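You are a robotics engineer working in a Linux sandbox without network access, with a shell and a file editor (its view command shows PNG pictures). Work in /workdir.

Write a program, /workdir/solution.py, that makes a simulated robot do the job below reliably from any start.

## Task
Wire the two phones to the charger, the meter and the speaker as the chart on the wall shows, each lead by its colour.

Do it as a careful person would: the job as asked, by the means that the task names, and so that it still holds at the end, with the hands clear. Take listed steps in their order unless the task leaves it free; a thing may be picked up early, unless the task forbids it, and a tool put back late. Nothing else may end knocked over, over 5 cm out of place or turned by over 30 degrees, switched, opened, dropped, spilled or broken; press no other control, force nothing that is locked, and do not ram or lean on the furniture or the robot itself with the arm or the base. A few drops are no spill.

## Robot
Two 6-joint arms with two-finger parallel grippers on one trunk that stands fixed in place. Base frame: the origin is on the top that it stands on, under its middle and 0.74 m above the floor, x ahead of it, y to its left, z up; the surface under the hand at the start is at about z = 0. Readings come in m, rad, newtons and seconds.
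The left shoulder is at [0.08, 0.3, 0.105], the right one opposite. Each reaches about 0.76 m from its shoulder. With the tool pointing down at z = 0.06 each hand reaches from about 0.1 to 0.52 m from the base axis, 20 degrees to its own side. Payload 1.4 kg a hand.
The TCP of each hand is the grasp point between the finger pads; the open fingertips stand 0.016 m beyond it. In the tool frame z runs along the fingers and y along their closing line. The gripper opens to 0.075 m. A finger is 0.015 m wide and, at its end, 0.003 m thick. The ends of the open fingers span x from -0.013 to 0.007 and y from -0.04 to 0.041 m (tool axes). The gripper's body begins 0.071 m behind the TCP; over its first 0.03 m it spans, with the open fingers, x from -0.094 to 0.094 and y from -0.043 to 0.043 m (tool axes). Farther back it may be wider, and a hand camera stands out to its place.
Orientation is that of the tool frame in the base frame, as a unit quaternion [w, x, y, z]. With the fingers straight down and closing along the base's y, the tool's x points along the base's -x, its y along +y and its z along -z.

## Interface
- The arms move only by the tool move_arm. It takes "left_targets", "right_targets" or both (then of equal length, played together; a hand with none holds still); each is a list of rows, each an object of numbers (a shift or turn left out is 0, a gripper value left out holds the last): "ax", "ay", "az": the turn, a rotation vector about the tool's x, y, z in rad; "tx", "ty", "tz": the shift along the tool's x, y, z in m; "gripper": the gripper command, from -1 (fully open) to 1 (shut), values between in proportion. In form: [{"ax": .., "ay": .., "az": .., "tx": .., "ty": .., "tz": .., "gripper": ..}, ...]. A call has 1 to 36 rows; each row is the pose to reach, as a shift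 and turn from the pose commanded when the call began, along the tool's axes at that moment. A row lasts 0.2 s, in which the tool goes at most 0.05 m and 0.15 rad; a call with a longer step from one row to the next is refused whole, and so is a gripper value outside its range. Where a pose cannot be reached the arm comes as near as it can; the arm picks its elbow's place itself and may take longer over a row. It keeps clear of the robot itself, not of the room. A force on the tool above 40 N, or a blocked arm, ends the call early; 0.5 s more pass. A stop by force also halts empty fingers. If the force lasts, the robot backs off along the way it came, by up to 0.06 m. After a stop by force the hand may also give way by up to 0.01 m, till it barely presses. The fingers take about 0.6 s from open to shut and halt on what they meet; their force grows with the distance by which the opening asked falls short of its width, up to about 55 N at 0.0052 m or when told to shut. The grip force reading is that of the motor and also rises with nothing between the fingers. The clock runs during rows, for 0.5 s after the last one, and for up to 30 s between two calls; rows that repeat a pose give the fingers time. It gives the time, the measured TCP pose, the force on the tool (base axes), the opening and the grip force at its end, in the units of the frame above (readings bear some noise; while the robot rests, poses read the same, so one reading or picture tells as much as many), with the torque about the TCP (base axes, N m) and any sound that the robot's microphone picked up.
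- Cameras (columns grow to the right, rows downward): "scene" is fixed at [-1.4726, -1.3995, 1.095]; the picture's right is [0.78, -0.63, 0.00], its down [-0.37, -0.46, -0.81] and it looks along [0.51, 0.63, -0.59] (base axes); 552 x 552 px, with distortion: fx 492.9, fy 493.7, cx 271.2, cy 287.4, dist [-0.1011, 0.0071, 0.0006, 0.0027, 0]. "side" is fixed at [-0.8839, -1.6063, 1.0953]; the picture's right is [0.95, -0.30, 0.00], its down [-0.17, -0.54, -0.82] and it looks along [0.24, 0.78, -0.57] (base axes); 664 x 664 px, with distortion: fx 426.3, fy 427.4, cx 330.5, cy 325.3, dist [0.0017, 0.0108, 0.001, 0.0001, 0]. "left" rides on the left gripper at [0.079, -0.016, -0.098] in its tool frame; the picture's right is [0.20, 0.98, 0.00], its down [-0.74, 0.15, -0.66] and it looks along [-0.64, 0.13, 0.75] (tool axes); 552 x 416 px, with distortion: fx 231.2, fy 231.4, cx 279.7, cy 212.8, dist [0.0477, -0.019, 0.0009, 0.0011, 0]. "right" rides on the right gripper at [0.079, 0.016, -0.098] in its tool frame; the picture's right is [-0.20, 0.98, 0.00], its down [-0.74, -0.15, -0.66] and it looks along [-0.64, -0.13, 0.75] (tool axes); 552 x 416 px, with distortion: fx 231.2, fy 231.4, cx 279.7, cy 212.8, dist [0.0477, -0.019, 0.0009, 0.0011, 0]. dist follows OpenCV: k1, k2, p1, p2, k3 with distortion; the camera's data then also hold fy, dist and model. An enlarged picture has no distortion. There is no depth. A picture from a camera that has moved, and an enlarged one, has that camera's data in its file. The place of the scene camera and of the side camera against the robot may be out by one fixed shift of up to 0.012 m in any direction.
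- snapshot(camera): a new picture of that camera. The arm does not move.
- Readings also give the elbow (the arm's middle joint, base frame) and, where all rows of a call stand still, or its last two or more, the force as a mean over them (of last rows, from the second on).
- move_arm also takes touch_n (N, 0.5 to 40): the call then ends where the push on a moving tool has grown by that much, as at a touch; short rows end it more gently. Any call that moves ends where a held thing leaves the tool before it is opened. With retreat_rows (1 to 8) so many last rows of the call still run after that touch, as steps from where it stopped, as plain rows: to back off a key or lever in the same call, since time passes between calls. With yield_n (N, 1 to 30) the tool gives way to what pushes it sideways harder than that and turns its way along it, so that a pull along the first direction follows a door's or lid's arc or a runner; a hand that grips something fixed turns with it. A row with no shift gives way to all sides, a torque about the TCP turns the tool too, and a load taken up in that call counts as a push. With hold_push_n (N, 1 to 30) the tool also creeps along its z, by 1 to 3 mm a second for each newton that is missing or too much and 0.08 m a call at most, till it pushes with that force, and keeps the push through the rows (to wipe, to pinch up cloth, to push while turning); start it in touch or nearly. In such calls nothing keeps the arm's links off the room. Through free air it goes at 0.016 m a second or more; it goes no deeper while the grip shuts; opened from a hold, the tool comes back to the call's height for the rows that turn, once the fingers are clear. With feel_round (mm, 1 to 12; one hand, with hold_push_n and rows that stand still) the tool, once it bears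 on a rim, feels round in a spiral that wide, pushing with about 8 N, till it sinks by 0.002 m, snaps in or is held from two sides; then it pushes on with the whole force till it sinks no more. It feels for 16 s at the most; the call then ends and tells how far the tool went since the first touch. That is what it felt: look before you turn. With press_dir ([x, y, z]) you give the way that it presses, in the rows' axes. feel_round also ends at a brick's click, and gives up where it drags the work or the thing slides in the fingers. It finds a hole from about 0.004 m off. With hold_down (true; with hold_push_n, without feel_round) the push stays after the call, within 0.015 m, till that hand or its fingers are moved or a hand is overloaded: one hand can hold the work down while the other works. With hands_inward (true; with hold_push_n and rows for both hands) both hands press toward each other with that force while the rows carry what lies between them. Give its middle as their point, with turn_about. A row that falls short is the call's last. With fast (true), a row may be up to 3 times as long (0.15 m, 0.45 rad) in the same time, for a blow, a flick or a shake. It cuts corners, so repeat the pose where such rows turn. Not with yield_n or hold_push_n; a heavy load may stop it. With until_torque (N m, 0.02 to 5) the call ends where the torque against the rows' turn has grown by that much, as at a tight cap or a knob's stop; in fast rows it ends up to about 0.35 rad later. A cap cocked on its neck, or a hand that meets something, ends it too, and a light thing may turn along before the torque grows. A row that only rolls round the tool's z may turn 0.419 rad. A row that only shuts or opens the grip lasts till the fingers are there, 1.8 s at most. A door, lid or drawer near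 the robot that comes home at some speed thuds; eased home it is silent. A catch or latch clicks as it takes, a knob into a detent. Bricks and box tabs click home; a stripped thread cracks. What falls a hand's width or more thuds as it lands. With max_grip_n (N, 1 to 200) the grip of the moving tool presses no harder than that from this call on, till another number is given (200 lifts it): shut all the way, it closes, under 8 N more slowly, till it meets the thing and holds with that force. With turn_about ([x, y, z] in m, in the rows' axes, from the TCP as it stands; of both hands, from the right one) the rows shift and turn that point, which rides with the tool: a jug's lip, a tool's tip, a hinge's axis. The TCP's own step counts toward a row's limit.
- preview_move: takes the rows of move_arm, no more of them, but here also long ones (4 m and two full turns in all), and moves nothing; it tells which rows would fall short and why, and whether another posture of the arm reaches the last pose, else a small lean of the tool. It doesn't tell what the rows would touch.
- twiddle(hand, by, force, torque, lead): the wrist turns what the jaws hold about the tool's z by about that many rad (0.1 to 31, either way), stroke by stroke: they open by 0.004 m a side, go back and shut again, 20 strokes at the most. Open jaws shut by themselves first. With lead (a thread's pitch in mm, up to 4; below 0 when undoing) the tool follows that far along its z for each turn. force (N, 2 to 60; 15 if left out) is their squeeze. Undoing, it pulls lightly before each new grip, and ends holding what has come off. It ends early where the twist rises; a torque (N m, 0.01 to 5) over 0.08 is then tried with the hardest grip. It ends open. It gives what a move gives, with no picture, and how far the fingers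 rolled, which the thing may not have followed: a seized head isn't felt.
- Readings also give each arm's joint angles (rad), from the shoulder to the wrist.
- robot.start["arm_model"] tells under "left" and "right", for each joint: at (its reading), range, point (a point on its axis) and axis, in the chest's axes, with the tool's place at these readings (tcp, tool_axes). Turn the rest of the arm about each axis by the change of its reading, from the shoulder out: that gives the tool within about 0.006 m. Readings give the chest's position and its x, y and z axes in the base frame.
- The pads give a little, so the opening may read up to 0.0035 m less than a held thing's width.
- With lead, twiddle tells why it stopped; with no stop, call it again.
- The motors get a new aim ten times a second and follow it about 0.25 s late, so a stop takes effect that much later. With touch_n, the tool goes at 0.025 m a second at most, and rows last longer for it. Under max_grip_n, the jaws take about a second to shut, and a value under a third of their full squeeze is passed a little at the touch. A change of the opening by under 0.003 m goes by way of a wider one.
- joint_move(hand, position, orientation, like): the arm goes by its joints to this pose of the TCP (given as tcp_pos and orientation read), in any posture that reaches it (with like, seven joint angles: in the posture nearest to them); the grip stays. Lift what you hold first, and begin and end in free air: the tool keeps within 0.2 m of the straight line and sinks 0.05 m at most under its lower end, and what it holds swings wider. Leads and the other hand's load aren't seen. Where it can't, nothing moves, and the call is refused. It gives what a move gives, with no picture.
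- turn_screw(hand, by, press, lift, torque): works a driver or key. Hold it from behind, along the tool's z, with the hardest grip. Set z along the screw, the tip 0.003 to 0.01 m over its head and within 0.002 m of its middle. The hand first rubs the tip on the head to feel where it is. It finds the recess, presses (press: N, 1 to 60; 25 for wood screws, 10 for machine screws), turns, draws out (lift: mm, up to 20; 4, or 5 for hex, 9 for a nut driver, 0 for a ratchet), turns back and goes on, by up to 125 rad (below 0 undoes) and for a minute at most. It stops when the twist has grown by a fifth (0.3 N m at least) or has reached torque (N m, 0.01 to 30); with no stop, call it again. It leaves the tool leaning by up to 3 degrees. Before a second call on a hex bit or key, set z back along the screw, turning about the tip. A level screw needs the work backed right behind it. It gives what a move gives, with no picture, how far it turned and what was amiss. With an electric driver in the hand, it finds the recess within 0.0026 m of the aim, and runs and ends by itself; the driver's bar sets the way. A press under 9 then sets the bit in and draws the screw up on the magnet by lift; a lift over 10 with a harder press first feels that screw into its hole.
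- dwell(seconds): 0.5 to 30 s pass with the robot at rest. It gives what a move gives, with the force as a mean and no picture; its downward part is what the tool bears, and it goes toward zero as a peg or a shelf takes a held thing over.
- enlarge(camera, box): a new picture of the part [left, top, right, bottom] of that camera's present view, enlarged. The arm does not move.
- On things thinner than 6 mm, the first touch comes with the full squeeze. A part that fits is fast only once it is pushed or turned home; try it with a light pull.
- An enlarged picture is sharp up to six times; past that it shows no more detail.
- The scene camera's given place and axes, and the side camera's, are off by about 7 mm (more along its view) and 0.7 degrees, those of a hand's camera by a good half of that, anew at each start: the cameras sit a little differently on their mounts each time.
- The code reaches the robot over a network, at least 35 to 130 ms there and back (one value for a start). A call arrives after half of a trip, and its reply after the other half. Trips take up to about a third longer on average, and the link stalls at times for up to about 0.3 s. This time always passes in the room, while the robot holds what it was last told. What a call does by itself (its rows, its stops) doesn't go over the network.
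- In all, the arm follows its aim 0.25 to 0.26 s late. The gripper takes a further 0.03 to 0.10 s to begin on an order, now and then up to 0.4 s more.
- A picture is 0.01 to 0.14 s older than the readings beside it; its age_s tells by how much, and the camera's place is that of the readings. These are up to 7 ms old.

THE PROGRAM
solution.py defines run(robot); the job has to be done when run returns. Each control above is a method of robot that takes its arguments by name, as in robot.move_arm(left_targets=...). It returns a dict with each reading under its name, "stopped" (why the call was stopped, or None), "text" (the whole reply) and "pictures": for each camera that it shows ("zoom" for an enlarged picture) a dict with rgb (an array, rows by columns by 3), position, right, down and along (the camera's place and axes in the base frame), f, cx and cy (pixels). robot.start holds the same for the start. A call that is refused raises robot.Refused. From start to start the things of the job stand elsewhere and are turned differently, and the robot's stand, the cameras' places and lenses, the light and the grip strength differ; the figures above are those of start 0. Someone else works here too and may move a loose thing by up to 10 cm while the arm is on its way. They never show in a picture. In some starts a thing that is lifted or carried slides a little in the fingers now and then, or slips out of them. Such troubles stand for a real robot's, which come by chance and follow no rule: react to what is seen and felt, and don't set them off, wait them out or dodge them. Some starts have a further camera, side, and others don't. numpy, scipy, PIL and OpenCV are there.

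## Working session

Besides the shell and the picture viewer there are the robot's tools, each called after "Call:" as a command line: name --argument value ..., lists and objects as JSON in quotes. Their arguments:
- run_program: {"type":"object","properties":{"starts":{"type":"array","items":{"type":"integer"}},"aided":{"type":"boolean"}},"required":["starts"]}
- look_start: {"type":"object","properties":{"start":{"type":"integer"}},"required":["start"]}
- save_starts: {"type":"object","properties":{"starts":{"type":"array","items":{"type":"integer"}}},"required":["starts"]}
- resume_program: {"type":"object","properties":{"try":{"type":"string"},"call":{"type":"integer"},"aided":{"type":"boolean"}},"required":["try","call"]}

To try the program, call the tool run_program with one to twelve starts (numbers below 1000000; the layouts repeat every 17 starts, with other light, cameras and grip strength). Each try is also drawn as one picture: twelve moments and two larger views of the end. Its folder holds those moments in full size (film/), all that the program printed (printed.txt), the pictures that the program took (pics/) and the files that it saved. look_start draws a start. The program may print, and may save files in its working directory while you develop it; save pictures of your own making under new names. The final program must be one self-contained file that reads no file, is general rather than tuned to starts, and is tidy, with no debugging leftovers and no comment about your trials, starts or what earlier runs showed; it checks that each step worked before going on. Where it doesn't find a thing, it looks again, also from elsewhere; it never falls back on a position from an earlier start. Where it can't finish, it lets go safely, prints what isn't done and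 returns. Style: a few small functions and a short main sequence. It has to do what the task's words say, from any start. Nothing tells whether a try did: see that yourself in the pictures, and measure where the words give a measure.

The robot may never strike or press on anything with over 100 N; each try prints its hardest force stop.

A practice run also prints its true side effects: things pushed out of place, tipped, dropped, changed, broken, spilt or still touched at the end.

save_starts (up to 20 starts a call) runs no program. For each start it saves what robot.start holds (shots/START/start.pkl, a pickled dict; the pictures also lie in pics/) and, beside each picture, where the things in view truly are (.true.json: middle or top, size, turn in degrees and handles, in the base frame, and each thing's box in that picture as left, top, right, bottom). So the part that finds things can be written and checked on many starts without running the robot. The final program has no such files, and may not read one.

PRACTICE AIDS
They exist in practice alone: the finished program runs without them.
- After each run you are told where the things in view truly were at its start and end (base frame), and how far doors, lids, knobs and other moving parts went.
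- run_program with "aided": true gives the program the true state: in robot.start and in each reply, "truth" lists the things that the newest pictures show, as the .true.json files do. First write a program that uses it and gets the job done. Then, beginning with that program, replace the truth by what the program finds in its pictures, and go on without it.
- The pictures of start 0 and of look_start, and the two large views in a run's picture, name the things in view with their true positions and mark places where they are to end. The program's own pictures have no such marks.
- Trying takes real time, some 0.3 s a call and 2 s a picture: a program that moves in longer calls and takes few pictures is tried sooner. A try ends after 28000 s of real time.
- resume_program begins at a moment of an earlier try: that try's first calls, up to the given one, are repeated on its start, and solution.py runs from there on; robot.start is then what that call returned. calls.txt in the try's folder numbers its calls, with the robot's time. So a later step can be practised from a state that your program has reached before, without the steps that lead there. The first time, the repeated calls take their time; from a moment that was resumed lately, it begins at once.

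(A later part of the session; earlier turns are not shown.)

```bash
cd /workdir && cat dev/c_things.py dev/d_hand.py dev/e_find.py
```

```text
# ---------------------------------------------------------------- the things (sizes in mm)

SHELF_TOP, SHELF_FRONT, SHELF_ENDS = 30, -3.5, (-307.4, 227.7)
# middle, width, depth, height, edge radius, tint
DEVICES = {'speaker': (175, 84, 70, 72, 2.8, 'grey'), 'white phone': (78, 66, 135, 15, 3.8, 'any'),
           'charger': (-40, 126, 90, 44, 3.4, 'grey'), 'meter': (-166, 84, 60, 44, 3.7, 'yellow'),
           'pink phone': (-263, 66, 135, 15, 3.8, 'pink')}
# device, kind, y, z
SOCKETS = {'speaker 5 V': ('speaker', 'barrel', 195, 45), 'speaker AUX': ('speaker', 'jack', 155, 45),
           'white phone jack': ('white phone', 'jack', 97, 36.6), 'white phone USB': ('white phone', 'C', 70, 36.6),
           'charger 5 V': ('charger', 'barrel', 2, 45), 'charger 1': ('charger', 'A', -40, 45),
           'charger 2': ('charger', 'A', -82, 45), 'meter IN': ('meter', 'C', -146, 45),
           'meter OUT': ('meter', 'A', -186, 45), 'pink phone USB': ('pink phone', 'C', -263, 36.6)}
# half width and half height of the dark opening
OPENINGS = {'barrel': (2.7, 2.7), 'jack': (2, 2), 'A': (6.37, 2.46), 'C': (4.85, 1.8)}
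# width and height of the body, length of the metal tip
PLUGS = {'barrel': (11, 11, 10), 'jack': (10, 10, 14), 'A': (16, 9, 9), 'C': (13, 8, 7)}
BODY = 26 * MM
MIDDLE = np.array([-BODY / 2, 0, 0])


def opening_edges(kind, y, z):
    wide, high = OPENINGS[kind]
    if wide == high:
        angles = np.arange(12) * np.pi / 6
        ring, count = np.c_[np.cos(angles), np.sin(angles)] / np.cos(np.pi / 12), 1
    else:
        ring, count = np.array([[-1, -1], [1, -1], [1, 1], [-1, 1]]), 4
    corners = np.c_[0 * ring[:, 0], ring * [wide, high] + [y, z]] * MM
    return patch_edges(corners, [-1, 0, 0], 'any', 'any', count, hole=True)


def device_box(name):
    middle, width, depth, height = DEVICES[name][:4]
    return np.array([[0, middle - width / 2, SHELF_TOP], [depth, middle + width / 2, SHELF_TOP + height]]) * MM


def device_edges(name):
    """A device's openings and its outline above the cradle, or a phone's screen."""
    (low, high), (radius, tint) = device_box(name), DEVICES[name][4:]
    parts = [opening_edges(*socket[1:]) for socket in SOCKETS.values() if socket[0] == name]
    if 'phone' in name:
        screen = grid((low[0] + 4 * MM, high[0] - 3 * MM), (low[1] + 4.1 * MM, high[1] - 4.1 * MM), [high[2]])
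        return parts + [patch_edges(screen[[0, 1, 3, 2]], [0, 0, 1], 'grey', tint, 14)]
    outline = box_edges(low, high, radius * MM, tint, keep=lambda normal: normal[2] >= 0)
    return parts + [outline[outline['at'][:, 2] > 40 * MM]]


def shelf_shape():
    board = np.array([[SHELF_FRONT, SHELF_ENDS[0], 0], [140, SHELF_ENDS[1], SHELF_TOP]]) * MM
    edges = [box_edges(*board, .3 * MM, 'wood', 'green', 5 * MM, lambda normal: normal[0] < 0 and normal[2] <= 0)]
    edges += [part for name in DEVICES for part in device_edges(name)]
    return Shape(edges, np.array([board] + [device_box(name) for name in DEVICES]) + [[1.2 * MM], [-1.2 * MM]])


def shelf_spots():
    along = np.linspace(*SHELF_ENDS, 32)[1:-1]
    parts = [spots('wood', 1, [SHELF_FRONT], along, (4, 26)), spots('green', 1, (-9, -20), along, [0]),
             spots('green', 1, [SHELF_FRONT], np.add(SHELF_ENDS, (-5, 5)), (5, 10, 15))]
    for middle, width, _, height, _, tint in DEVICES.values():
        across = middle + np.linspace(-.42, .42, 6) * width
        parts.append(spots('grey' if tint == 'any' else tint, 1 + (tint in ('yellow', 'pink')), [0], across,
                           SHELF_TOP + height * np.array([.2, .55, .85])))
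    return np.vstack(parts) * [MM, MM, MM, 1, 1]


def plug_shape(kind, colour):
    width, height, _ = np.multiply(PLUGS[kind], MM)
    body = np.array([[-BODY, -width / 2, -height / 2], [0, width / 2, height / 2]])
    neck = np.array([[-BODY - 14 * MM, -3.6 * MM, -4 * MM], [-BODY, 3.6 * MM, 3.6 * MM]])
    return Shape([box_edges(*body, 2 * MM, colour, step=MM)], [body + [[.8 * MM], [-.8 * MM]], neck])


def plug_spots(colour):
    """Points on a plug and its cable, and round it, about the middle of its body."""
    return np.vstack([spots(colour, 1, np.linspace(-10, 10, 7), (-3.5, 0, 3.5), [0]),
                      spots(colour, 2, (-15, -19, -23, -27), [0], [0]),
                      spots(colour, -1, (-8, 0, 8), (-13, 13), [0]),
                      spots(colour, -1, (-22, -28), (-8, 8), [0]),
                      spots(colour, -1.5, (19, 23), (-3, 0, 3), [0])]) * [MM, MM, MM, 1, 1]


def socket_pose(name):
    return shift(0, *np.multiply(SOCKETS[name][2:], MM))


SHELF = shelf_shape()


# ---------------------------------------------------------------- a hand and its camera

FULL_WIDTH = 75 * MM
FINGERTIP = np.array([7, 1.1, 16]) * MM  # the corner nearest the camera, from the finger's inner face
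# cuts through a finger: z, least and most x, least and most y from its inner face
FINGER = [grid((xa, xb), (ya, yb), [z]) * MM for z, xa, xb, ya, yb in (
    (16, -6, 7, 0, 2.3), (-11.5, -31, 7.6, .5, 7), (-38, -52, 8, 2, 17.5), (-70, -60, 10, 3, 32))]
PALM = grid((-20, 30), (-45, 45), (-66, -90)) * MM
JOINT_SLACK = .025  # a turn that takes up a joint's friction and play
WHOLE_VIEW = [20, 30, 540, 416]


def camera_pose(shot):
    return frame(shot['position'], Rotation.from_matrix(np.c_[shot['right'], shot['down'], shot['along']]).as_matrix())


class Hand:
    """One arm. Its readings are off, so a Kalman filter learns their errors from pictures of the shelf.

    The errors are six joint offsets, six joint sags, the tool's mounting and the shelf's place.
    """

    def __init__(self, robot, side):
        self.robot, self.side, self.reply = robot, side, robot.start
        model, joints = robot.start['arm_model'][side], [0, 1, 3, 4, 5, 6]
        chest = np.array(robot.start['chest position'])
        self.zero, self.limits = np.array(model['at'])[joints], np.array(model['range'])[joints]
        self.points, self.axes = np.array(model['point'])[joints] + chest, unit(np.array(model['axis'])[joints])
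        self.tip = frame(model['tcp'] + chest, Rotation.from_matrix(np.transpose(model['tool_axes'])).as_matrix())
        self.lens = robot.start['pictures'][side]
        self.eye = inv(self.reading()) @ camera_pose(self.lens)
        self.gains = balance(self.lens['rgb'], None)
        self.errors = np.r_[np.zeros(18), .44, .1, 0]
        self.doubt = np.diag(np.r_[.05, [.03] * 5, [.1] * 6, [.004] * 3, [.01] * 3, .04, .09, .002] ** 2)
        self.learnt_at = np.eye(4)

    def read(self, name):
        return np.array(self.reply[f'{self.side}_{name}'])

    def reading(self):
        return frame(self.read('tcp_pos'), Rotation.from_quat(np.roll(self.read('orientation'), -1)).as_matrix())

    def forward(self, joints):
        """The tool's pose at these joint angles, and its Jacobian."""
        pose, axes, points = np.eye(4), [], []
        for axis, point, angle in zip(self.axes, self.points, joints - self.zero):
            axes.append(pose[:3, :3] @ axis)
            points.append(carry(pose, point))
            turn = rot(axis * angle)
            pose = pose @ frame(point - turn @ point, turn)
        pose = pose @ self.tip
        return pose, np.hstack([np.cross(axes, pose[:3, 3] - points), axes]).T

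    def true_pose(self, joints, errors=None):
        errors = self.errors if errors is None else errors
        pose, rates = self.forward(joints)
        load = rates[2] + np.cross(rates[3:].T, -.1 * pose[:3, 2])[:, 2]
        return frame(-errors[18:]) @ self.forward(joints + errors[:6] + errors[6:12] * load)[0] @ nudge(errors[12:18])

    def solve(self, target, model, joints):
        """The joint angles at which the model gives the target pose, or None."""
        for _ in range(40):
            pose = model(joints)
            miss = (gap(pose, target).reshape(2, 3) @ pose[:3, :3].T).ravel()
            if norm(miss) < 5e-5:
                return joints
            rates = self.forward(joints)[1]
            step = np.linalg.solve(rates.T @ rates + 1e-5 * np.eye(6), rates.T @ miss)
            joints = joints + step * min(1, .4 / np.abs(step).max())
        return None

    def joints(self):
        rough = self.read('joint angles')[[0, 1, 3, 4, 5, 6]]
        exact = self.solve(self.reading(), lambda joints: self.forward(joints)[0], rough)
        return rough if exact is None else exact

    def pose(self):
        return self.true_pose(self.joints())

    def leeway(self, target):
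        """How far the joints stay from their limits at this pose, in radians; negative if out of reach."""
        joints = self.solve(target, self.true_pose, self.zero)
        return -1. if joints is None else min((joints - self.limits[:, 0]).min(), (self.limits[:, 1] - joints).min())

    def unsureness(self):
        """The pose's rates of change with the errors, and its covariance, in the tool's axes."""
        joints = self.joints()
        pose = self.true_pose(joints)
        rates = np.transpose([gap(pose, self.true_pose(joints, self.errors + step)) / MM for step in np.eye(21) * MM])
        return rates, rates @ self.doubt @ rates.T + spread(1.2, .25)

    def learn(self, measured, covariance):
        if norm(gap(self.learnt_at, measured) * [1, 1, 1, .1, .1, .1]) > 15 * MM:
            for _ in range(2):
                rates, expected = self.unsureness()
                gain = self.doubt @ rates.T @ inv(expected + 4 * covariance)
                self.errors = self.errors + gain @ gap(self.pose(), measured)
                if _ or norm(gap(self.pose(), measured)[:3]) < 5 * MM:
                    break
            self.doubt = self.doubt - gain @ rates @ self.doubt
            self.learnt_at = measured

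    def rows(self, steps, grip=None, **options):
        """Play shifts and turns, given from the present pose in the tool's axes."""
        rows = [dict(zip(('tx', 'ty', 'tz', 'ax', 'ay', 'az'), map(float, step))) for step in steps]
        if grip is not None:
            rows[0]['gripper'] = float(1 - 2 * grip / FULL_WIDTH)
        self.reply = self.robot.move_arm(**{f'{self.side}_targets': rows}, **options)

    def open(self, width):
        self.rows([np.zeros(6)] * 2, grip=width)

    def go(self, *targets, stride=30 * MM, **options):
        """Move through these poses on straight lines, turning about the vertical the way that the wrist can."""
        joints, here = self.joints(), self.pose()
        origin, steps = self.forward(joints)[0], []
        for target in targets:
            yaws = np.array([heading(here), heading(target)])
            a, b = (level((0, 0, 0), -yaw) @ frame(axes=pose[:3, :3]) for yaw, pose in zip(yaws, (here, target)))
            way, lean = target[:3, 3] - here[:3, 3], gap(a, b)
            count = int(max(norm(way) / stride, (norm(lean) + np.ptp(yaws)) / (4 * stride))) + 1
            for t in np.arange(1, count + 1) / count:
                waypoint = level(here[:3, 3] + t * way, yaws @ [1 - t, t]) @ a @ nudge(t * lean)
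                joints = self.solve(waypoint, self.true_pose, joints)
                if joints is None:
                    raise Trouble('a place is out of reach')
                steps.append(self.forward(joints)[0])
            here = target
        while steps:
            part, steps = steps[:35], steps[35:]
            self.rows([gap(origin, pose) for pose in part + part[-1:]], **options)
            origin = part[-1]
            if self.reply['stopped']:
                break

    def glide(self, step, run_up):
        """Move by a small step, but arrive along run_up, so that every joint's friction acts as last time."""
        joints = self.joints()
        origin, pose = self.forward(joints)[0], self.true_pose(joints) @ nudge(step)
        end, start = (self.solve(frame(way) @ pose, self.true_pose, joints) for way in ((0, 0, 0), -run_up))
        if end is None or start is None:
            raise Trouble('a place is out of reach')
        way = np.copysign(np.maximum(np.abs(end - start), JOINT_SLACK), end - start)
        self.rows([gap(origin, self.forward(end - t * way)[0]) for t in (1, 1, .7, .45, .25, .1, 0, 0)])

    def look(self, point=None, size=None):
        """A picture of the whole view, or one enlarged to show so many metres round a point."""
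        pose, box = self.pose(), WHOLE_VIEW
        if point is not None:
            x, y, z = carry(inv(pose @ self.eye), point)
            half = np.clip(self.lens['f'] * size / z / 2, 46, 260) * np.array([1, .755])
            middle = np.array([self.lens['cx'], self.lens['cy']]) + self.lens['f'] * np.array([x, y]) / z
            middle = np.clip(middle, half, [552, 416] - half)
            box = np.rint(np.r_[middle - half, middle + half]).astype(int).tolist()
        shot = self.robot.enlarge(camera=self.side, box=box)['pictures']['zoom']
        self.gains = balance(shot['rgb'], self.gains)
        return self.hide_fingers(Picture(shot, pose @ self.eye, self.gains))

    def hide_fingers(self, picture, sides=(-1, 1)):
        pose = picture.pose @ inv(self.eye)
        picture.free[:] = 1
        picture.cover(carry(pose, PALM), MM)
        for side in sides:
            for cuts in zip(FINGER, FINGER[1:]):
                picture.cover(carry(pose, (np.vstack(cuts) + [0, self.read('width') / 2, 0]) * [1, side, 1]), .7 * MM)
        return picture

    def calibrate_eye(self):
        """Place the camera by where it sees the open fingertips, dark against the wall."""
        picture = self.look(carry(self.pose(), FINGERTIP * [1, 0, 1]), .12)
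        bright, view, lhs, rhs = picture.hsv[..., 2], inv(self.eye), [], []
        dark = (bright < (np.percentile(bright, 3) + np.median(bright)) / 2).astype(np.uint8)
        for side in (-1, 1):
            point = carry(view, (FINGERTIP + [0, self.read('width') / 2, 0]) * [1, side, 1])
            (x, y), r = picture.project(point).astype(int), int(16 * MM * picture.f / point[2])
            left, top = max(x - r, 0), max(y - r, 0)
            labels = cv2.connectedComponents(dark[top:y + 2 * r, left:x + r])[1]
            if not labels[-1].any():
                raise Trouble('a fingertip is not to be seen')
            rows, columns = np.nonzero(labels == np.bincount(labels[-1][labels[-1] > 0]).argmax())
            end = rows <= rows.min() + .6 * MM * picture.f / point[2]
            seen = np.array([columns[end].mean() + left, rows.min() + top - .5])
            across = np.c_[np.eye(2), (picture.centre - seen) / picture.f]
            lhs.append(across @ view[:3, :3])
            rhs.append(across @ point)
        correction = frame(np.linalg.lstsq(np.vstack(lhs), np.concatenate(rhs), rcond=None)[0])
        if norm(correction[:3, 3]) > 20 * MM:
            raise Trouble('the fingertips are not where they should be')
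        self.eye = correction @ self.eye


# ---------------------------------------------------------------- finding things

def in_axes(covariance, pose):
    """A covariance given in a pose's axes, in those of its parent frame."""
    turn = np.kron(np.eye(2), pose[:3, :3])
    turn[:3, 3:] = np.cross(np.eye(3), pose[:3, 3]) @ pose[:3, :3]
    return turn @ covariance @ turn.T


def guess_shelf(picture, covariance):
    """The shelf's rough pose, by its colours."""
    middle, wide, marks = np.zeros(6), covariance, shelf_spots()
    for blur, count in zip(np.geomspace(6, 1, 10), [6000] + [800] * 9):
        steps = RNG.multivariate_normal(middle, wide, count)
        poses = np.array([nudge(step) for step in steps])
        score = 150 * picture.match(marks, poses, blur * picture.f / 250) - .3 * dot(steps @ inv(covariance), steps)
        best = steps[np.argsort(-score)[:60]]
        wide = .75 * (best - middle).T @ (best - middle) / len(best) + .15 * wide
        middle = best.mean(0)
    return nudge(middle)


def see_shelf(hand, pictures):
    """Fit the shelf, learn the arm's errors from it and correct the pictures' poses; tells if it worked."""
    pose = hand.pose()
    covariance = in_axes(hand.unsureness()[1], pose)
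    for attempt in range(4):
        start = guess_shelf(pictures[0], covariance) if attempt or np.trace(hand.doubt[18:, 18:]) > 9e-3 else None
        shelf, unsure, share = fit(SHELF, pictures, np.eye(4), 4 * covariance, (8, 5, 3, 2, 1), start)
        if share > .62:
            for picture in pictures:
                picture.pose = inv(shelf) @ picture.pose
            hand.learn(inv(shelf) @ pose, in_axes(unsure, inv(pose) @ shelf))
            return True
    return False


def spot_plugs(picture, colour):
    """Places that look like a plug of this colour lying on the table, best first, as (score, pose)."""
    xs, ys = np.arange(-.5, -.005, MM), np.arange(-.6, .5, MM)
    table = grid(xs, ys, [5 * MM]).reshape(len(xs), len(ys), 3)
    like = peek(likeness(picture.hsv, TINT[colour]) * picture.free, picture.pixels(table))
    thick = cv2.blur(like, (7, 7)) * (cv2.blur(like, (35, 35)) < .6)
    seeds = table[::2, ::2][thick[::2, ::2] > max(.6, np.sort(thick, axis=None)[-2400])]
    if not len(seeds):
        return []
    turns = np.array([level((0, 0, 0), yaw) for yaw in np.arange(-180, 180, 10) * DEG])
    poses = np.tile(turns, (len(seeds), 1, 1))
    poses[:, :3, 3] = np.repeat(seeds, len(turns), 0)
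    scores, found = picture.match(plug_spots(colour), poses, .5), []
    while scores.max() > .5 and len(found) < 4:
        best = poses[scores.argmax()]
        found.append((scores.max(), best @ shift(BODY / 2)))
        near = np.abs(carry(inv(best), poses[:, :3, 3]))
        scores[(near[:, 0] < 24 * MM) & (near[:, 1] < 10 * MM)] = 0
    return found
```

```bash
cd /workdir && cat dev/x4.py dev/hook.py dev/mk.sh tmp/mm.py
```

```text
REPLAY=()
TILT=40*DEG
def grasp_pose(kind,tilt=TILT,back=18*MM):
    R=tool((0,0,0),0,tilt)
    return shift(-back,0,(-PLUGS[kind][1]/2+.7)*MM)@R@frame(-FINGERTIP*[1,0,1])
def prepare(hand,s):
    p=hand.pose()[:3,3]
    hand.go(tool(p+[-.04,-s*.03,.1],0,40*DEG),tool(p+[-.04,-s*.08,.2],0,80*DEG)); hand.calibrate_eye(); say(hand.side,'eye',hand.eye[:3,3]*1000)
    hand.go(tool(p+[-.08,-s*.2,.06],0,35*DEG))
    for i,(x,y,z,yaw,tilt) in enumerate([(None,)*5,(-.1,0,.12,0,30),(-.06,.12,.08,15,40),(-.13,.04,.08,-25,45),(-.15,.06,.14,20,20),(-.06,0,.075,0,35)]):
        if x is not None: hand.go(tool((x,-hand.errors[19]+s*(y+.03),z),s*yaw*DEG,tilt*DEG))
        pic=hand.look(); before=hand.pose(); ok=see_shelf(hand,[pic]); say(ok,fmt(gap(before@hand.eye,pic.pose)),hand.errors[18:]*1000)
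def st(hand,tag=''): say(tag,fmt(hand.pose()@inv(tool((0,0,0),0,TILT))),'F',hand.read('ft_force'),'w %.1f'%(hand.read('width')*1000),hand.reply['stopped'])
def pick(hand,kind,colour,plug):
    shape=plug_shape(kind,colour); mid=MIDDLE; w=PLUGS[kind][0]*MM
    plug=level([*plug[:2,3],PLUGS[kind][1]/2*MM],heading(plug))
    for up,tilt,sp,re in ((.05,15,spread((4,4,3),(2,2,10),mid),(6,4,2,1)),(.025,40,spread(2,2,mid),(3,2,1))):
        hand.go(shift(z=up)@level(plug[:3,3],heading(plug))@grasp_pose(kind,tilt*DEG))
        pic=hand.look(carry(plug,mid),.07); p2,C,q=fit(shape,[pic],plug,sp,re); say('plug',fmt(p2),fmt(gap(plug,p2)),round(q,2)); plug=p2; show('plug',pic,(shape,plug))
    hand.open(w+.016)
    target=level(plug[:3,3],heading(plug))@grasp_pose(kind)
    hand.go(shift(z=.012)@target)
    hand.go(target,stride=.006); say('miss',fmt(gap(hand.pose(),target)))
    hand.open(0); st(hand,'shut')
    hand.go(shift(z=.03)@hand.pose(),stride=.015)
    return see_held(hand,kind,colour,inv(grasp_pose(kind)))
def see_held(hand,kind,colour,held,pic=None,quiet=False):
    shape=plug_shape(kind,colour); mid=MIDDLE
    pic=pic or hand.look(carry(hand.pose()@held,mid),.045); T=pic.pose@inv(hand.eye)
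    if colour!='black': hand.hide_fingers(pic,[np.sign(hand.eye[1,3])])
    p,C,q=fit(shape,[pic],T@held,spread((2,.7,1.5),(1,4,1),mid),(3,2,1,1)); new=inv(T)@p
    if not quiet: say('held',fmt(grasp_pose(kind)@new),round(q,2)); show('held',pic,(shape,p))
    hand.hide_fingers(pic)
    return new
def aim(hand,kind,colour,S,held,zoom=False):
    pics=[hand.look(S[:3,3],.2)]+([hand.look(S[:3,3],.055)] if zoom else [])
    for pic in pics: pic.cover(carry(hand.pose()@held,grid((-.04,0),(-.008,.008),(-.006,.006))),MM)
    ok=see_shelf(hand,pics); T=pics[0].pose@inv(hand.eye)
    if zoom and colour!='black': h2=see_held(hand,kind,colour,held,pics[1])
    return T,gap(S,T@held@shift(PLUGS[kind][2]*MM))
def drop(hand,held,p):
    hand.go(shift(z=.03)@p@inv(held),shift(z=.002)@p@inv(held)); hand.open(.03); hand.go(shift(z=.04)@hand.pose()); hand.open(.075)
def find(hand,colour,y):
    hand.go(tool((-.13,y,.15),0,12*DEG)); pic=hand.look(); f=spot_plugs(pic,colour); say(colour,[(round(float(s),2),fmt(p)) for s,p in f]); show(colour,pic,*[(plug_shape('C',colour),p) for s,p in f]); return [p for s,p in f if s>.7]

KP=np.array([80,80,80,10,10,10.])
def styles(hand):
    S=socket_pose('white phone USB'); base=S@shift(-.012)@grasp_pose('C'); hand.go(base); hand.open(.012)
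    rng=np.random.default_rng(0)
    for name,ts,slack,run in (('quick',(1,1,.7,.45,.25,.1,0,0),.025,.02),('slow',(.5,1,1,1,.85,.7,.55,.42,.3,.2,.12,.06,.02,0,0),.025,.02),
        ('slowwide',(.5,1,1,1,.85,.7,.55,.42,.3,.2,.12,.06,.02,0,0),.05,.02),
        ('dither',(.6,.6,-.5,-.5,.4,.4,-.3,-.3,.22,.22,-.15,-.15,.1,.1,-.05,-.05,0,0),.03,.01),('direct',(0,0),0,.02)):
        v=hand.joints(); rows=[]; o=[]
        for i in range(8):
            d=np.r_[0,rng.uniform(-1,1,2)]*MM
            end=hand.solve(frame(d)@base,hand.true_pose,v); start=hand.solve(frame(d-[run,0,0])@base,hand.true_pose,v)
            way=np.copysign(np.maximum(np.abs(end-start),slack),end-start); origin=hand.forward(v)[0]
            hand.rows([gap(origin,hand.forward(end-t*way)[0]) for t in ts]); v=end
            pic=hand.look(S[:3,3],.2); pose=hand.pose(); sh,_,q=fit(SHELF,[pic],np.eye(4),spread(4,1),(5,3,2,1,1))
            tip=inv(grasp_pose('C'))@shift(.007)
            o.append(np.r_[(pose@tip)[:3,3]-d,(inv(sh)@pose@tip)[:3,3]-d]*1000)
        o=np.array(o); say(name,'read sd',o[:,:3].std(0),'true sd',o[:,3:].std(0),'mean',o.mean(0)); print((o-o.mean(0)).T)
    hand.open(.075)
def trials(hand,kind,colour,socket,held,cases):
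    S=socket_pose(socket); tip=PLUGS[kind][2]*MM; shape=plug_shape(kind,colour)
    hand.go(S@shift(-.06,0,0)@inv(held))
    hand.go(shift(-.045,S[1,3],.028)@inv(held)); held=see_held(hand,kind,colour,held)
    hand.go(S@shift(-tip-.02)@inv(held)); T,e=aim(hand,kind,colour,S,held)
    for dy,dz in cases:
        goal=S@shift(-tip-.002,dy*MM,dz*MM)@inv(held); o=[]
        for i in range(3):
            hand.glide(gap(T,goal),np.array([.02,0,0])); T,e=aim(hand,kind,colour,S,held); o.append('%.1f %.1f %.1f'%tuple(e[:3]*1000))
            if abs(e[1:3]-[dy*MM,dz*MM]).max()<.0007: break
        say('case',dy,dz,'aim:',' > '.join(o))
        v=q0=hand.joints(); P0=hand.pose(); x0=e[0]; snap=False
        def command(x,F,n=4):
            nonlocal v
            q=hand.solve(shift(x-x0)@P0,hand.true_pose,q0); pose,J=hand.forward(q); r=pose[:3,:3]@held[:3,3]
            f=np.array([F,0,0]); q=q+J.T@np.r_[f,np.cross(r,f)]/KP; origin=hand.forward(v)[0]
            hand.rows([gap(origin,hand.forward(v+t*(q-v))[0]) for t in np.r_[np.arange(1,n+1)/n,1]]); v=q
        x=.002
        for F in (0,1.5,3,5,7,9,11,13,16,19):
            command(x,F); snap=hand.reply.get('heard'); T,e=aim(hand,kind,colour,S,held); say('  F',F,fmt(e),hand.read('ft_force'),snap or '')
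            if snap or hand.reply['stopped'] or (F>=3 and e[0]<.0015): break
            x=min(tip,max(e[0],0)+.002)
        command(e[0],0); T,e=aim(hand,kind,colour,S,held,True); say('  relaxed',fmt(e),hand.read('ft_force'))
        for F in (-4,-8,-12,-16):
            command(e[0]-.006,F if snap else 0)
            if hand.reply.get('heard') or not snap: break
        command(-.015,0); say('  out at',F)
        hand.go(shift(-.045,S[1,3],.028)@inv(held)); held=see_held(hand,kind,colour,held)
        hand.go(S@shift(-tip-.02)@inv(held)); T,e=aim(hand,kind,colour,S,held)
    return held
def run(robot):
    L,R=Hand(robot,'left'),Hand(robot,'right')
    R.go(tool((-.14,-.45,.14),0,20*DEG))
    prepare(L,1); styles(L)
    cases=[(0,0),(0,0),(1,0)]
    p=max(find(L,'black',.2),key=lambda p:p[1,3])
    drop(L,trials(L,'jack','black','speaker AUX',pick(L,'jack','black',p),cases),p)
    p=max(find(L,'orange',.08),key=lambda p:p[1,3])
    drop(L,trials(L,'A','orange','charger 1',pick(L,'A','orange',p),cases),p)

# ---- development hook
import pickle, time, os, traceback
np.set_printoptions(suppress=True, precision=2, linewidth=200)
class Rec:
    def __init__(s, robot, replay=None, upto=0):
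        s.robot = robot; s.log = []; s.replay = []; s.Refused = getattr(robot, 'Refused', Exception)
        if replay:
            s.start, log = load_log(replay); s.replay = log[:upto]
        else: s.start = robot.start
    def __getattr__(s, name):
        def call(**k):
            if s.replay:
                n, k0, r = s.replay.pop(0); assert n == name, (n, name, len(s.log))
            else:
                if s.robot is None: raise SystemExit('log over')
                r = getattr(s.robot, name)(**k)
            s.log.append((name, k, r))
            for l in r['text'].split('\n'):
                if name != 'enlarge' and not l.startswith(('left_', 'right_', 'chest', 'clock', 'left joints', 'right joints')): print('  ![%d]' % len(s.log), l[:300])
            return r
        return call
    def dump(s):
        log = []
        for n, k, r in s.log:
            r = dict(r); r.pop('text', None) if False else None
            if r.get('pictures'): r['pictures'] = {c: dict(p, rgb=cv2.imencode('.png', p['rgb'])[1]) for c, p in r['pictures'].items()}
            log.append((n, k, r))
        pickle.dump((s.start, log), open('log.pkl', 'wb'))
def load_log(path):
    start, log = pickle.load(open(path + '/log.pkl', 'rb'))
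    for n, k, r in log:
        for p in (r.get('pictures') or {}).values(): p['rgb'] = cv2.imdecode(p['rgb'], 1)
    return start, log
def draw(picture, items, s=1.5):
    im = cv2.resize((np.clip(picture.rgb,0,1) ** .8 * 255 * (.7 + .3 * picture.free[..., None])).astype(np.uint8)[:, :, ::-1], None, fx=s, fy=s, interpolation=cv2.INTER_CUBIC)
    for shape, pose in items:
        for u in picture.project(shape.outline(picture, pose)[1]):
            cv2.circle(im, tuple(int(v) for v in np.clip((u + .5) * s * 16 - 8, -1e6, 1e6)), 16, (255, 255, 0), -1, cv2.LINE_AA, 4)
    return np.ascontiguousarray(np.rot90(im, 2))
def show(name, picture, *items):
    cv2.imwrite('d%03d_%s.jpg' % (len(REC.log), name), draw(picture, items))
def fmt(pose_or_step):
    v = gap(np.eye(4), pose_or_step) if np.ndim(pose_or_step) == 2 else pose_or_step
    return '[%.1f %.1f %.1f | %.1f %.1f %.1f]' % (*(v[:3] / MM), *(v[3:] / DEG))
def say(*a): print('[%d]' % len(REC.log), *a)
_main = run
def run(robot):
    global REC
    REC = Rec(robot, *REPLAY)
    try: _main(REC)
    except Exception: traceback.print_exc(file=__import__('sys').stdout)
    finally:
        if robot is not None: REC.dump()
#!/bin/sh
# usage: mk.sh main.py
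cd /workdir; cat dev/a_geom.py dev/b_vision.py dev/c_things.py dev/d_hand.py dev/e_find.py "$@" dev/hook.py > solution.py; python3 -c "import solution"
import sys,cv2,numpy as np,json,os
# usage: mm.py out cols cell files...   (hand pictures are turned upright)
out=sys.argv[1]; cols=int(sys.argv[2]); cell=int(sys.argv[3]); fs=sys.argv[4:]
ims=[]
for f in fs:
    im=cv2.imread(f)
    j=f[:-4]+'.json'
    if os.path.exists(j):
        c=json.load(open(j))
        if 'down' in c and c['down'][2]>0: im=np.rot90(im,2)
    s=cell/max(im.shape[:2])
    im=cv2.resize(im,None,fx=s,fy=s,interpolation=cv2.INTER_AREA if s<1 else cv2.INTER_CUBIC)
    im=np.ascontiguousarray(im)
    p=f.split('/')
    cv2.putText(im,(p[1][:3]+' ' if p[0]=='runs' else '')+p[-1][:-4],(4,14),0,0.45,(0,255,255),1)
    ims.append(im)
rows=[]
for i in range(0,len(ims),cols):
    g=ims[i:i+cols]; h=max(x.shape[0] for x in g)
    r=np.zeros((h,cell*cols,3),np.uint8)
    for k,x in enumerate(g): r[:x.shape[0],k*cell:k*cell+x.shape[1]]=x
    rows.append(r)
cv2.imwrite(out,np.vstack(rows))
```

```bash
cd /workdir && ls shots/0 shots/0/pics runs/005_start0 runs/005_start1 runs/005_start1/pics runs/012_start0 2>/dev/null | head -150; cat shots/0/pics/*left.true.json | head -60; cat tmp/list.py
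```

```text
runs/005_start1:
calls.txt
film
film.png
log.pkl
pics
printed.txt
solution.py

runs/005_start1/pics:
000_left.json
000_left.png
000_right.json
000_right.png
000_scene.json
000_scene.png
000_side.json
000_side.png
005_left.json
005_left.png
007_left.json
007_left.png
009_left.json
009_left.png
012_left.json
012_left.png
014_right.json
014_right.png
016_right.json
016_right.png

runs/012_start0:
calls.txt
d100_black.jpg
d102_plug.jpg
d104_plug.jpg
d110_held.jpg
d113_held.jpg
d148_held.jpg
d181_held.jpg
d219_held.jpg
d227_orange.jpg
d229_plug.jpg
d231_plug.jpg
d237_held.jpg
d240_held.jpg
d261_held.jpg
d267_held.jpg
d290_held.jpg
d296_held.jpg
d319_held.jpg
d325_held.jpg
film
film.png
log.pkl
pics
printed.txt
solution.py

shots/0:
pics
start.pkl

shots/0/pics:
000_left.json
000_left.png
000_left.true.json
000_right.json
000_right.png
000_right.true.json
000_scene.json
000_scene.png
000_scene.true.json
000_side.json
000_side.png
000_side.true.json
{"time_s": 0.0, "things": [{"name": "black lead", "centre": [0.278, 0.228, 0.002], "corners": [[0.211, 0.227, 0.002], [0.352, 0.184, 0.005], [0.364, 0.237, 0.005], [0.22, 0.26, 0.002]], "top_z": 0.005, "box": [130, -6, 239, 76]}, {"name": "black plug", "centre": [0.386, 0.232, 0.005], "size": [0.01, 0.01, 0.049], "yaw": -102.0, "tilt": 90, "foot_top_z": [0.0, 0.01], "box": [196, 73, 216, 134]}, {"name": "black plug", "centre": [0.374, 0.179, 0.005], "size": [0.01, 0.01, 0.049], "yaw": -102.0, "tilt": 90, "foot_top_z": [0.0, 0.01], "box": [122, 35, 143, 107]}, {"name": "orange lead", "centre": [0.263, 0.038, 0.002], "corners": [[0.2, 0.041, 0.002], [0.221, -0.006, 0.002], [0.349, 0.041, 0.004], [0.331, 0.092, 0.005]], "top_z": 0.005}, {"name": "orange plug", "centre": [0.35, 0.099, 0.005], "size": [0.016, 0.009, 0.044],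 "yaw": -70.0, "tilt": 90, "foot_top_z": [0.0, 0.009], "box": [-6, -3, 30, 46]}, {"name": "red lead", "centre": [0.308, -0.079, 0.003], "corners": [[0.245, -0.078, 0.005], [0.258, -0.121, 0.003], [0.394, -0.076, 0.006], [0.377, -0.025, 0.006]], "top_z": 0.006}, {"name": "red plug", "centre": [0.413, -0.07, 0.006], "size": [0.011, 0.011, 0.045], "yaw": -72.0, "tilt": 90, "foot_top_z": [0.0, 0.011]}, {"name": "purple lead", "centre": [0.187, -0.07, 0.002], "corners": [[0.128, -0.049, 0.002], [0.132, -0.097, 0.002], [0.271, -0.092, 0.004], [0.268, -0.038, 0.005]], "top_z": 0.005}, {"name": "blue lead", "centre": [0.271, -0.258, 0.002], "corners": [[0.211, -0.271, 0.002], [0.347, -0.299, 0.005], [0.357, -0.246, 0.004], [0.223, -0.222, 0.002]], "top_z": 0.005}, {"name": "blue plug", "centre": [0.375, -0.25, 0.004], "size": [0.013, 0.008, 0.042], "yaw": -101.0, "tilt": 90, "foot_top_z": [0.0, 0.008]}, {"name": "blue plug", "centre": [0.367, -0.303, 0.005], "size": [0.016, 0.009, 0.044], "yaw": -101.0, "tilt": 90, "foot_top_z": [0.0, 0.009]}, {"name": "pink phone", "centre": [0.531, -0.263, 0.038], "size": [0.066, 0.135, 0.015], "yaw": -90.0, "tilt": 0, "foot_top_z": [0.03, 0.045]}, {"name": "test speaker", "centre": [0.499, 0.175, 0.066], "size": [0.084, 0.07, 0.072], "yaw": -90.0, "tilt": 0, "foot_top_z": [0.03, 0.102], "box": [16, 184, 181, 299]}, {"name": "red swivel cap", "centre": [0.308, -0.38, 0.007], "size": [0.015, 0.015, 0.013], "yaw": -90.0, "tilt": 0, "foot_top_z": [0.0, 0.013]}, {"name": "charge meter", "centre": [0.494, -0.166, 0.052], "size": [0.084, 0.06, 0.044], "yaw": -90.0, "tilt": 0, "foot_top_z": [0.03, 0.074]}, {"name": "guide disc", "centre": [0.46, -0.435, 0.009], "size": [0.11, 0.11, 0.018], "yaw": -90.0, "tilt": 0, "foot_top_z": [0.0, 0.018]}]}import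 json,pickle,sys
for s in range(17):
    t=json.load(open(f'shots/{s}/pics/000_left.true.json'))
    d=pickle.load(open(f'shots/{s}/start.pkl','rb'))
    print('==',s, list(d['pictures']), d['left_tcp_pos'], d['right_tcp_pos'], d['chest position'])
    for x in t['things']:
        print('   ',x['name'],x['centre'],x.get('size',''),x.get('yaw',''),x.get('corners',''))
```

View /workdir/start0/pics/000_scene.png

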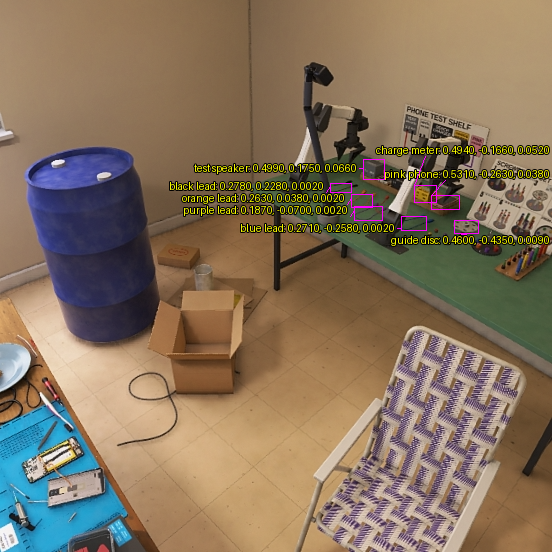

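```bash
cd /workdir && python3 tmp/mm.py tmp/a.png 3 460 runs/005_start0/pics/007_left.png runs/005_start1/pics/007_left.png runs/005_start1/pics/009_left.png runs/005_start7/pics/007_left.png runs/005_start7/pics/009_left.png runs/005_start11/pics/009_left.png runs/005_start12/pics/009_left.png runs/005_start15/pics/009_left.png runs/005_start1/pics/012_left.png 2>&1 | tail -1; ls runs/005_start0 2>&1 | head -3; python3 tmp/mm.py tmp/a.png 3 460 runs/005_start1/pics/005_left.png runs/005_start1/pics/007_left.png runs/005_start1/pics/009_left.png runs/005_start7/pics/007_left.png runs/005_start7/pics/009_left.png runs/005_start11/pics/009_left.png runs/005_start12/pics/009_left.png runs/005_start15/pics/009_left.png runs/005_start1/pics/012_left.png
```

```text
AttributeError: 'NoneType' object has no attribute 'shape'
ls: cannot access 'runs/005_start0': No such file or directory
```

View /workdir/tmp/a.png

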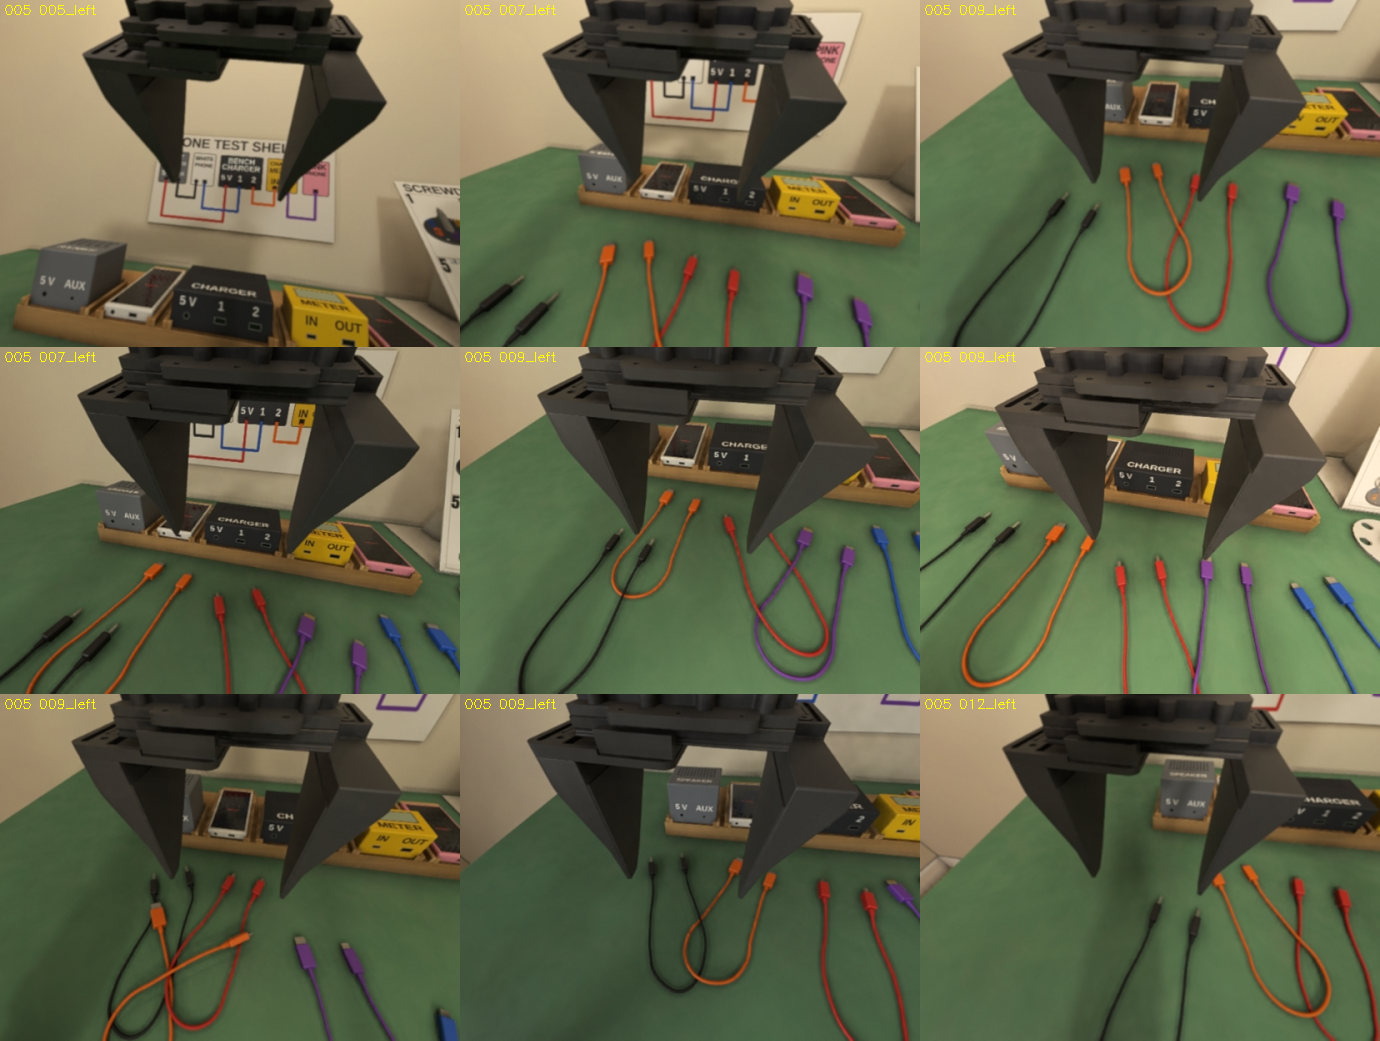

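```bash
cd /workdir && R=runs/012_start0; python3 tmp/mm.py tmp/a.png 3 460 $R/d102_plug.jpg $R/d104_plug.jpg $R/d110_held.jpg $R/d113_held.jpg $R/d148_held.jpg $R/d181_held.jpg $R/d231_plug.jpg $R/d240_held.jpg $R/d261_held.jpg; sed -n 60,200p $R/printed.txt | cut -c1-150 | head -90
```

```text
[141]   F 19 [14.4 1.4 0.2 | 0.7 -0.0 -0.0] [-17.4   0.    0.6] 
[144]   relaxed [14.4 1.3 0.2 | 0.5 0.3 -0.0] [-1.   0.   0.3]
[146]   out at -4
[148] held [-1.6 2.5 -1.8 | 0.1 8.0 0.1] 0.56
[154] case 0 0 aim: -1.8 0.3 1.8 > -2.5 0.1 -0.6
[156]   F 0 [2.1 -0.9 0.2 | 0.1 -0.2 0.2] [-0.5 -0.4  0.6] 
[158]   F 1.5 [4.2 -0.8 0.7 | -0.2 -0.4 -0.2] [-2.8  0.2  0.4] 
[160]   F 3 [4.8 -0.8 0.8 | 0.0 -0.1 -0.4] [-4.2  0.   1.1] 
[162]   F 5 [4.9 -0.9 0.6 | 0.2 0.1 -0.6] [-7.9  0.8  0.7] 
[164]   F 7 [5.2 -0.6 0.4 | 0.3 0.1 -0.4] [-10.    0.9   0.5] 
[166]   F 9 [5.2 -0.5 0.4 | 0.5 0.2 -0.3] [-9.9 -0.2  1.3] 
[168]   F 11 [5.3 -0.6 0.4 | 0.5 0.1 -0.4] [-12.4  -0.2   1.4] 
[170]   F 13 [5.3 -0.6 0.3 | 0.5 0.1 -0.4] [-14.    1.8   0.6] 
[172]   F 16 [5.4 -0.6 0.3 | 0.5 0.1 -0.5] [-18.7   0.4   1.2] 
[174]   F 19 [5.4 -0.7 0.3 | 0.5 0.1 -0.6] [-21.7   0.2   0.5] 
[177]   relaxed [4.5 -0.6 -1.0 | 0.0 0.3 -0.3] [-0.1 -1.3 -0.2]
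[179]   out at -4
[181] held [-0.8 2.5 0.8 | 0.1 3.7 0.3] 0.59
[189] case 1 0 aim: -2.9 2.1 -1.2 > -1.4 -0.3 0.3 > -2.4 1.5 -0.1
[191]   F 0 [3.8 1.0 -0.1 | -0.3 -0.0 0.1] [ 1.2 -0.5 -0.5] 
[193]   F 1.5 [8.2 2.1 1.2 | 0.0 -0.5 0.0] [-3.2 -0.6 -0.7] 
[195]   F 3 [11.3 2.1 1.2 | 0.2 -0.3 0.0] [-3.  -0.3  0.3] 
[197]   F 5 [12.7 2.1 1.2 | 0.2 -0.1 0.0] [-6.6  1.3  1.2] 
[199]   F 7 [13.5 2.1 1.2 | 0.4 0.0 -0.0] [-8.9  0.3  1. ] 
[201]   F 9 [13.9 2.1 1.2 | 0.2 0.1 -0.1] [-9.2 -0.4  0.4] 
[203]   F 11 [14.6 2.1 1.2 | 0.2 -0.1 -0.2] [-10.5   0.3   0.9] 
[205]   F 13 [14.8 2.1 1.3 | 0.1 -0.1 -0.1] [-12.5   0.3  -0.4] 
[207]   F 16 [17.1 2.1 1.6 | -0.2 -0.6 -0.1] [-13.1   1.2  -1.7] 
  ![208] heard: snap
[209]   F 19 [18.6 2.1 1.7 | 0.1 -0.9 0.1] [-17.3   0.9  -2.3] snap
[212]   relaxed [18.5 2.0 1.6 | 0.4 -0.3 0.4] [-3.1  2.  -0.7]
  ![216] heard: pop
[217]   out at -16
[219] held [-1.5 2.8 -1.6 | 0.2 6.7 0.4] 0.62
[227] orange [(1.0, '[-85.8 52.4 5.0 | 0.0 0.0 20.0]'), (1.0, '[-103.8 102.4 5.0 | 0.0 0.0 20.0]')]
[229] plug [-102.7 104.0 3.4 | 0.0 0.2 20.0] [1.6 1.1 -1.1 | 0.1 0.2 -0.0] 1.0
[231] plug [-103.4 102.3 4.3 | -0.0 -0.2 19.9] [-1.3 -1.4 0.9 | -0.1 -0.4 -0.1] 1.0
[234] miss [0.6 0.1 0.8 | -0.1 0.3 -0.1]
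[235] shut [-124.8 94.2 18.1 | 0.0 -0.2 19.9] F [-0.4 -0.1  1.6] w 15.0 None
[237] held [1.4 0.6 -1.0 | -0.2 -0.0 -0.4] 0.8
[240] held [1.6 0.8 -1.0 | 0.1 -0.6 0.1] 0.98
[244] case 0 0 aim: -3.2 -0.2 0.2
[246]   F 0 [0.8 -0.1 0.3 | 0.2 0.3 -0.2] [-1.7 -0.2 -0.2] 
[248]   F 1.5 [2.1 -0.3 0.3 | 0.4 0.7 -0.4] [-2.7  1.9  0.1] 
[250]   F 3 [2.8 -0.3 0.3 | 0.5 0.8 -0.5] [-3.8  0.4  1.1] 
[252]   F 5 [4.3 -0.1 0.4 | 0.4 0.7 -0.5] [-6.1  0.2 -0.4] 
[254]   F 7 [5.2 -0.1 0.4 | 0.7 0.5 -0.6] [-7.9  0.5 -0.4] 
[256]   F 9 [6.8 -0.1 0.4 | 0.5 0.6 -0.6] [-7.5 -0.4 -1.8] 
  ![257] heard: snap
[258]   F 11 [10.2 0.0 0.3 | 0.4 0.1 -0.2] [-10.9   1.5   0. ] snap
[261] held [1.4 0.9 -0.9 | 0.2 -0.6 0.3] 1.0
[261]   relaxed [10.1 0.0 0.3 | 0.5 0.5 -0.3] [-0.9 -0.5  0.4]
  ![264] heard: pop
[265]   out at -12
[267] held [1.6 0.9 -1.0 | 0.3 -0.6 0.3] 1.0
[273] case 0 0 aim: -1.9 1.6 2.0 > -1.2 -0.2 -0.2
[275]   F 0 [0.3 -1.1 0.4 | -0.2 0.1 -0.4] [-1.3  1.1  0.2] 
[277]   F 1.5 [0.9 -0.7 0.4 | -0.1 0.5 -0.5] [-2.4 -1.   1. ] 
[279]   F 3 [2.2 -0.2 0.4 | -0.0 0.2 -0.5] [-3.2 -0.7 -0.1] 
[281]   F 5 [4.0 -0.1 0.4 | 0.1 -0.1 -0.4] [-5.2  1.1 -0.8] 
[283]   F 7 [5.3 -0.1 0.4 | 0.2 -0.1 -0.5] [-7.2  0.2  0.8] 
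[285]   F 9 [5.9 -0.1 0.4 | 0.3 0.1 -0.5] [-8.6  0.4  0. ] 
  ![286] heard: snap
[287]   F 11 [10.1 0.1 0.4 | 0.1 -0.4 -0.0] [-10.3   0.5  -0.2] snap
[290] held [1.5 0.9 -0.9 | 0.3 -0.6 0.3] 1.0
[290]   relaxed [10.1 0.1 0.4 | 0.1 -0.3 -0.1] [-0.1 -1.2  0.5]
  ![293] heard: pop
[294]   out at -12
[296] held [1.7 0.9 -1.0 | 0.3 -0.6 0.3] 1.0
[304] case 1 0 aim: -0.4 1.8 0.7 > -1.9 0.7 0.7 > -2.2 1.4 -0.5
[306]   F 0 [0.5 0.8 0.4 | -0.4 0.1 -0.0] [-1.2  0.2 -0.9] 
[308]   F 1.5 [1.6 0.6 0.4 | -0.2 0.3 -0.0] [-2.7  0.9 -0.2] 
[310]   F 3 [3.4 0.3 0.4 | 0.0 0.1 -0.2] [-3.  -0.1  1. ] 
[312]   F 5 [4.6 0.2 0.4 | -0.1 -0.1 -0.2] [-7.   0.7  0.5] 
[314]   F 7 [5.3 0.1 0.4 | 0.0 -0.1 -0.3] [-7.6  0.7 -0.7] 
  ![315] heard: snap
[316]   F 9 [8.8 0.2 0.4 | -0.1 -0.3 -0.1] [-7.8  0.3 -1.7] snap
[319] held [1.5 0.9 -0.9 | 0.4 -0.6 0.3] 1.0
[319]   relaxed [9.6 0.2 0.5 | 0.1 -0.2 -0.1] [ 0.2 -1.3  0.9]
  ![322] heard: pop
[323]   out at -12
[325] held [1.6 0.9 -1.0 | 0.4 -0.6 0.3] 1.0
```

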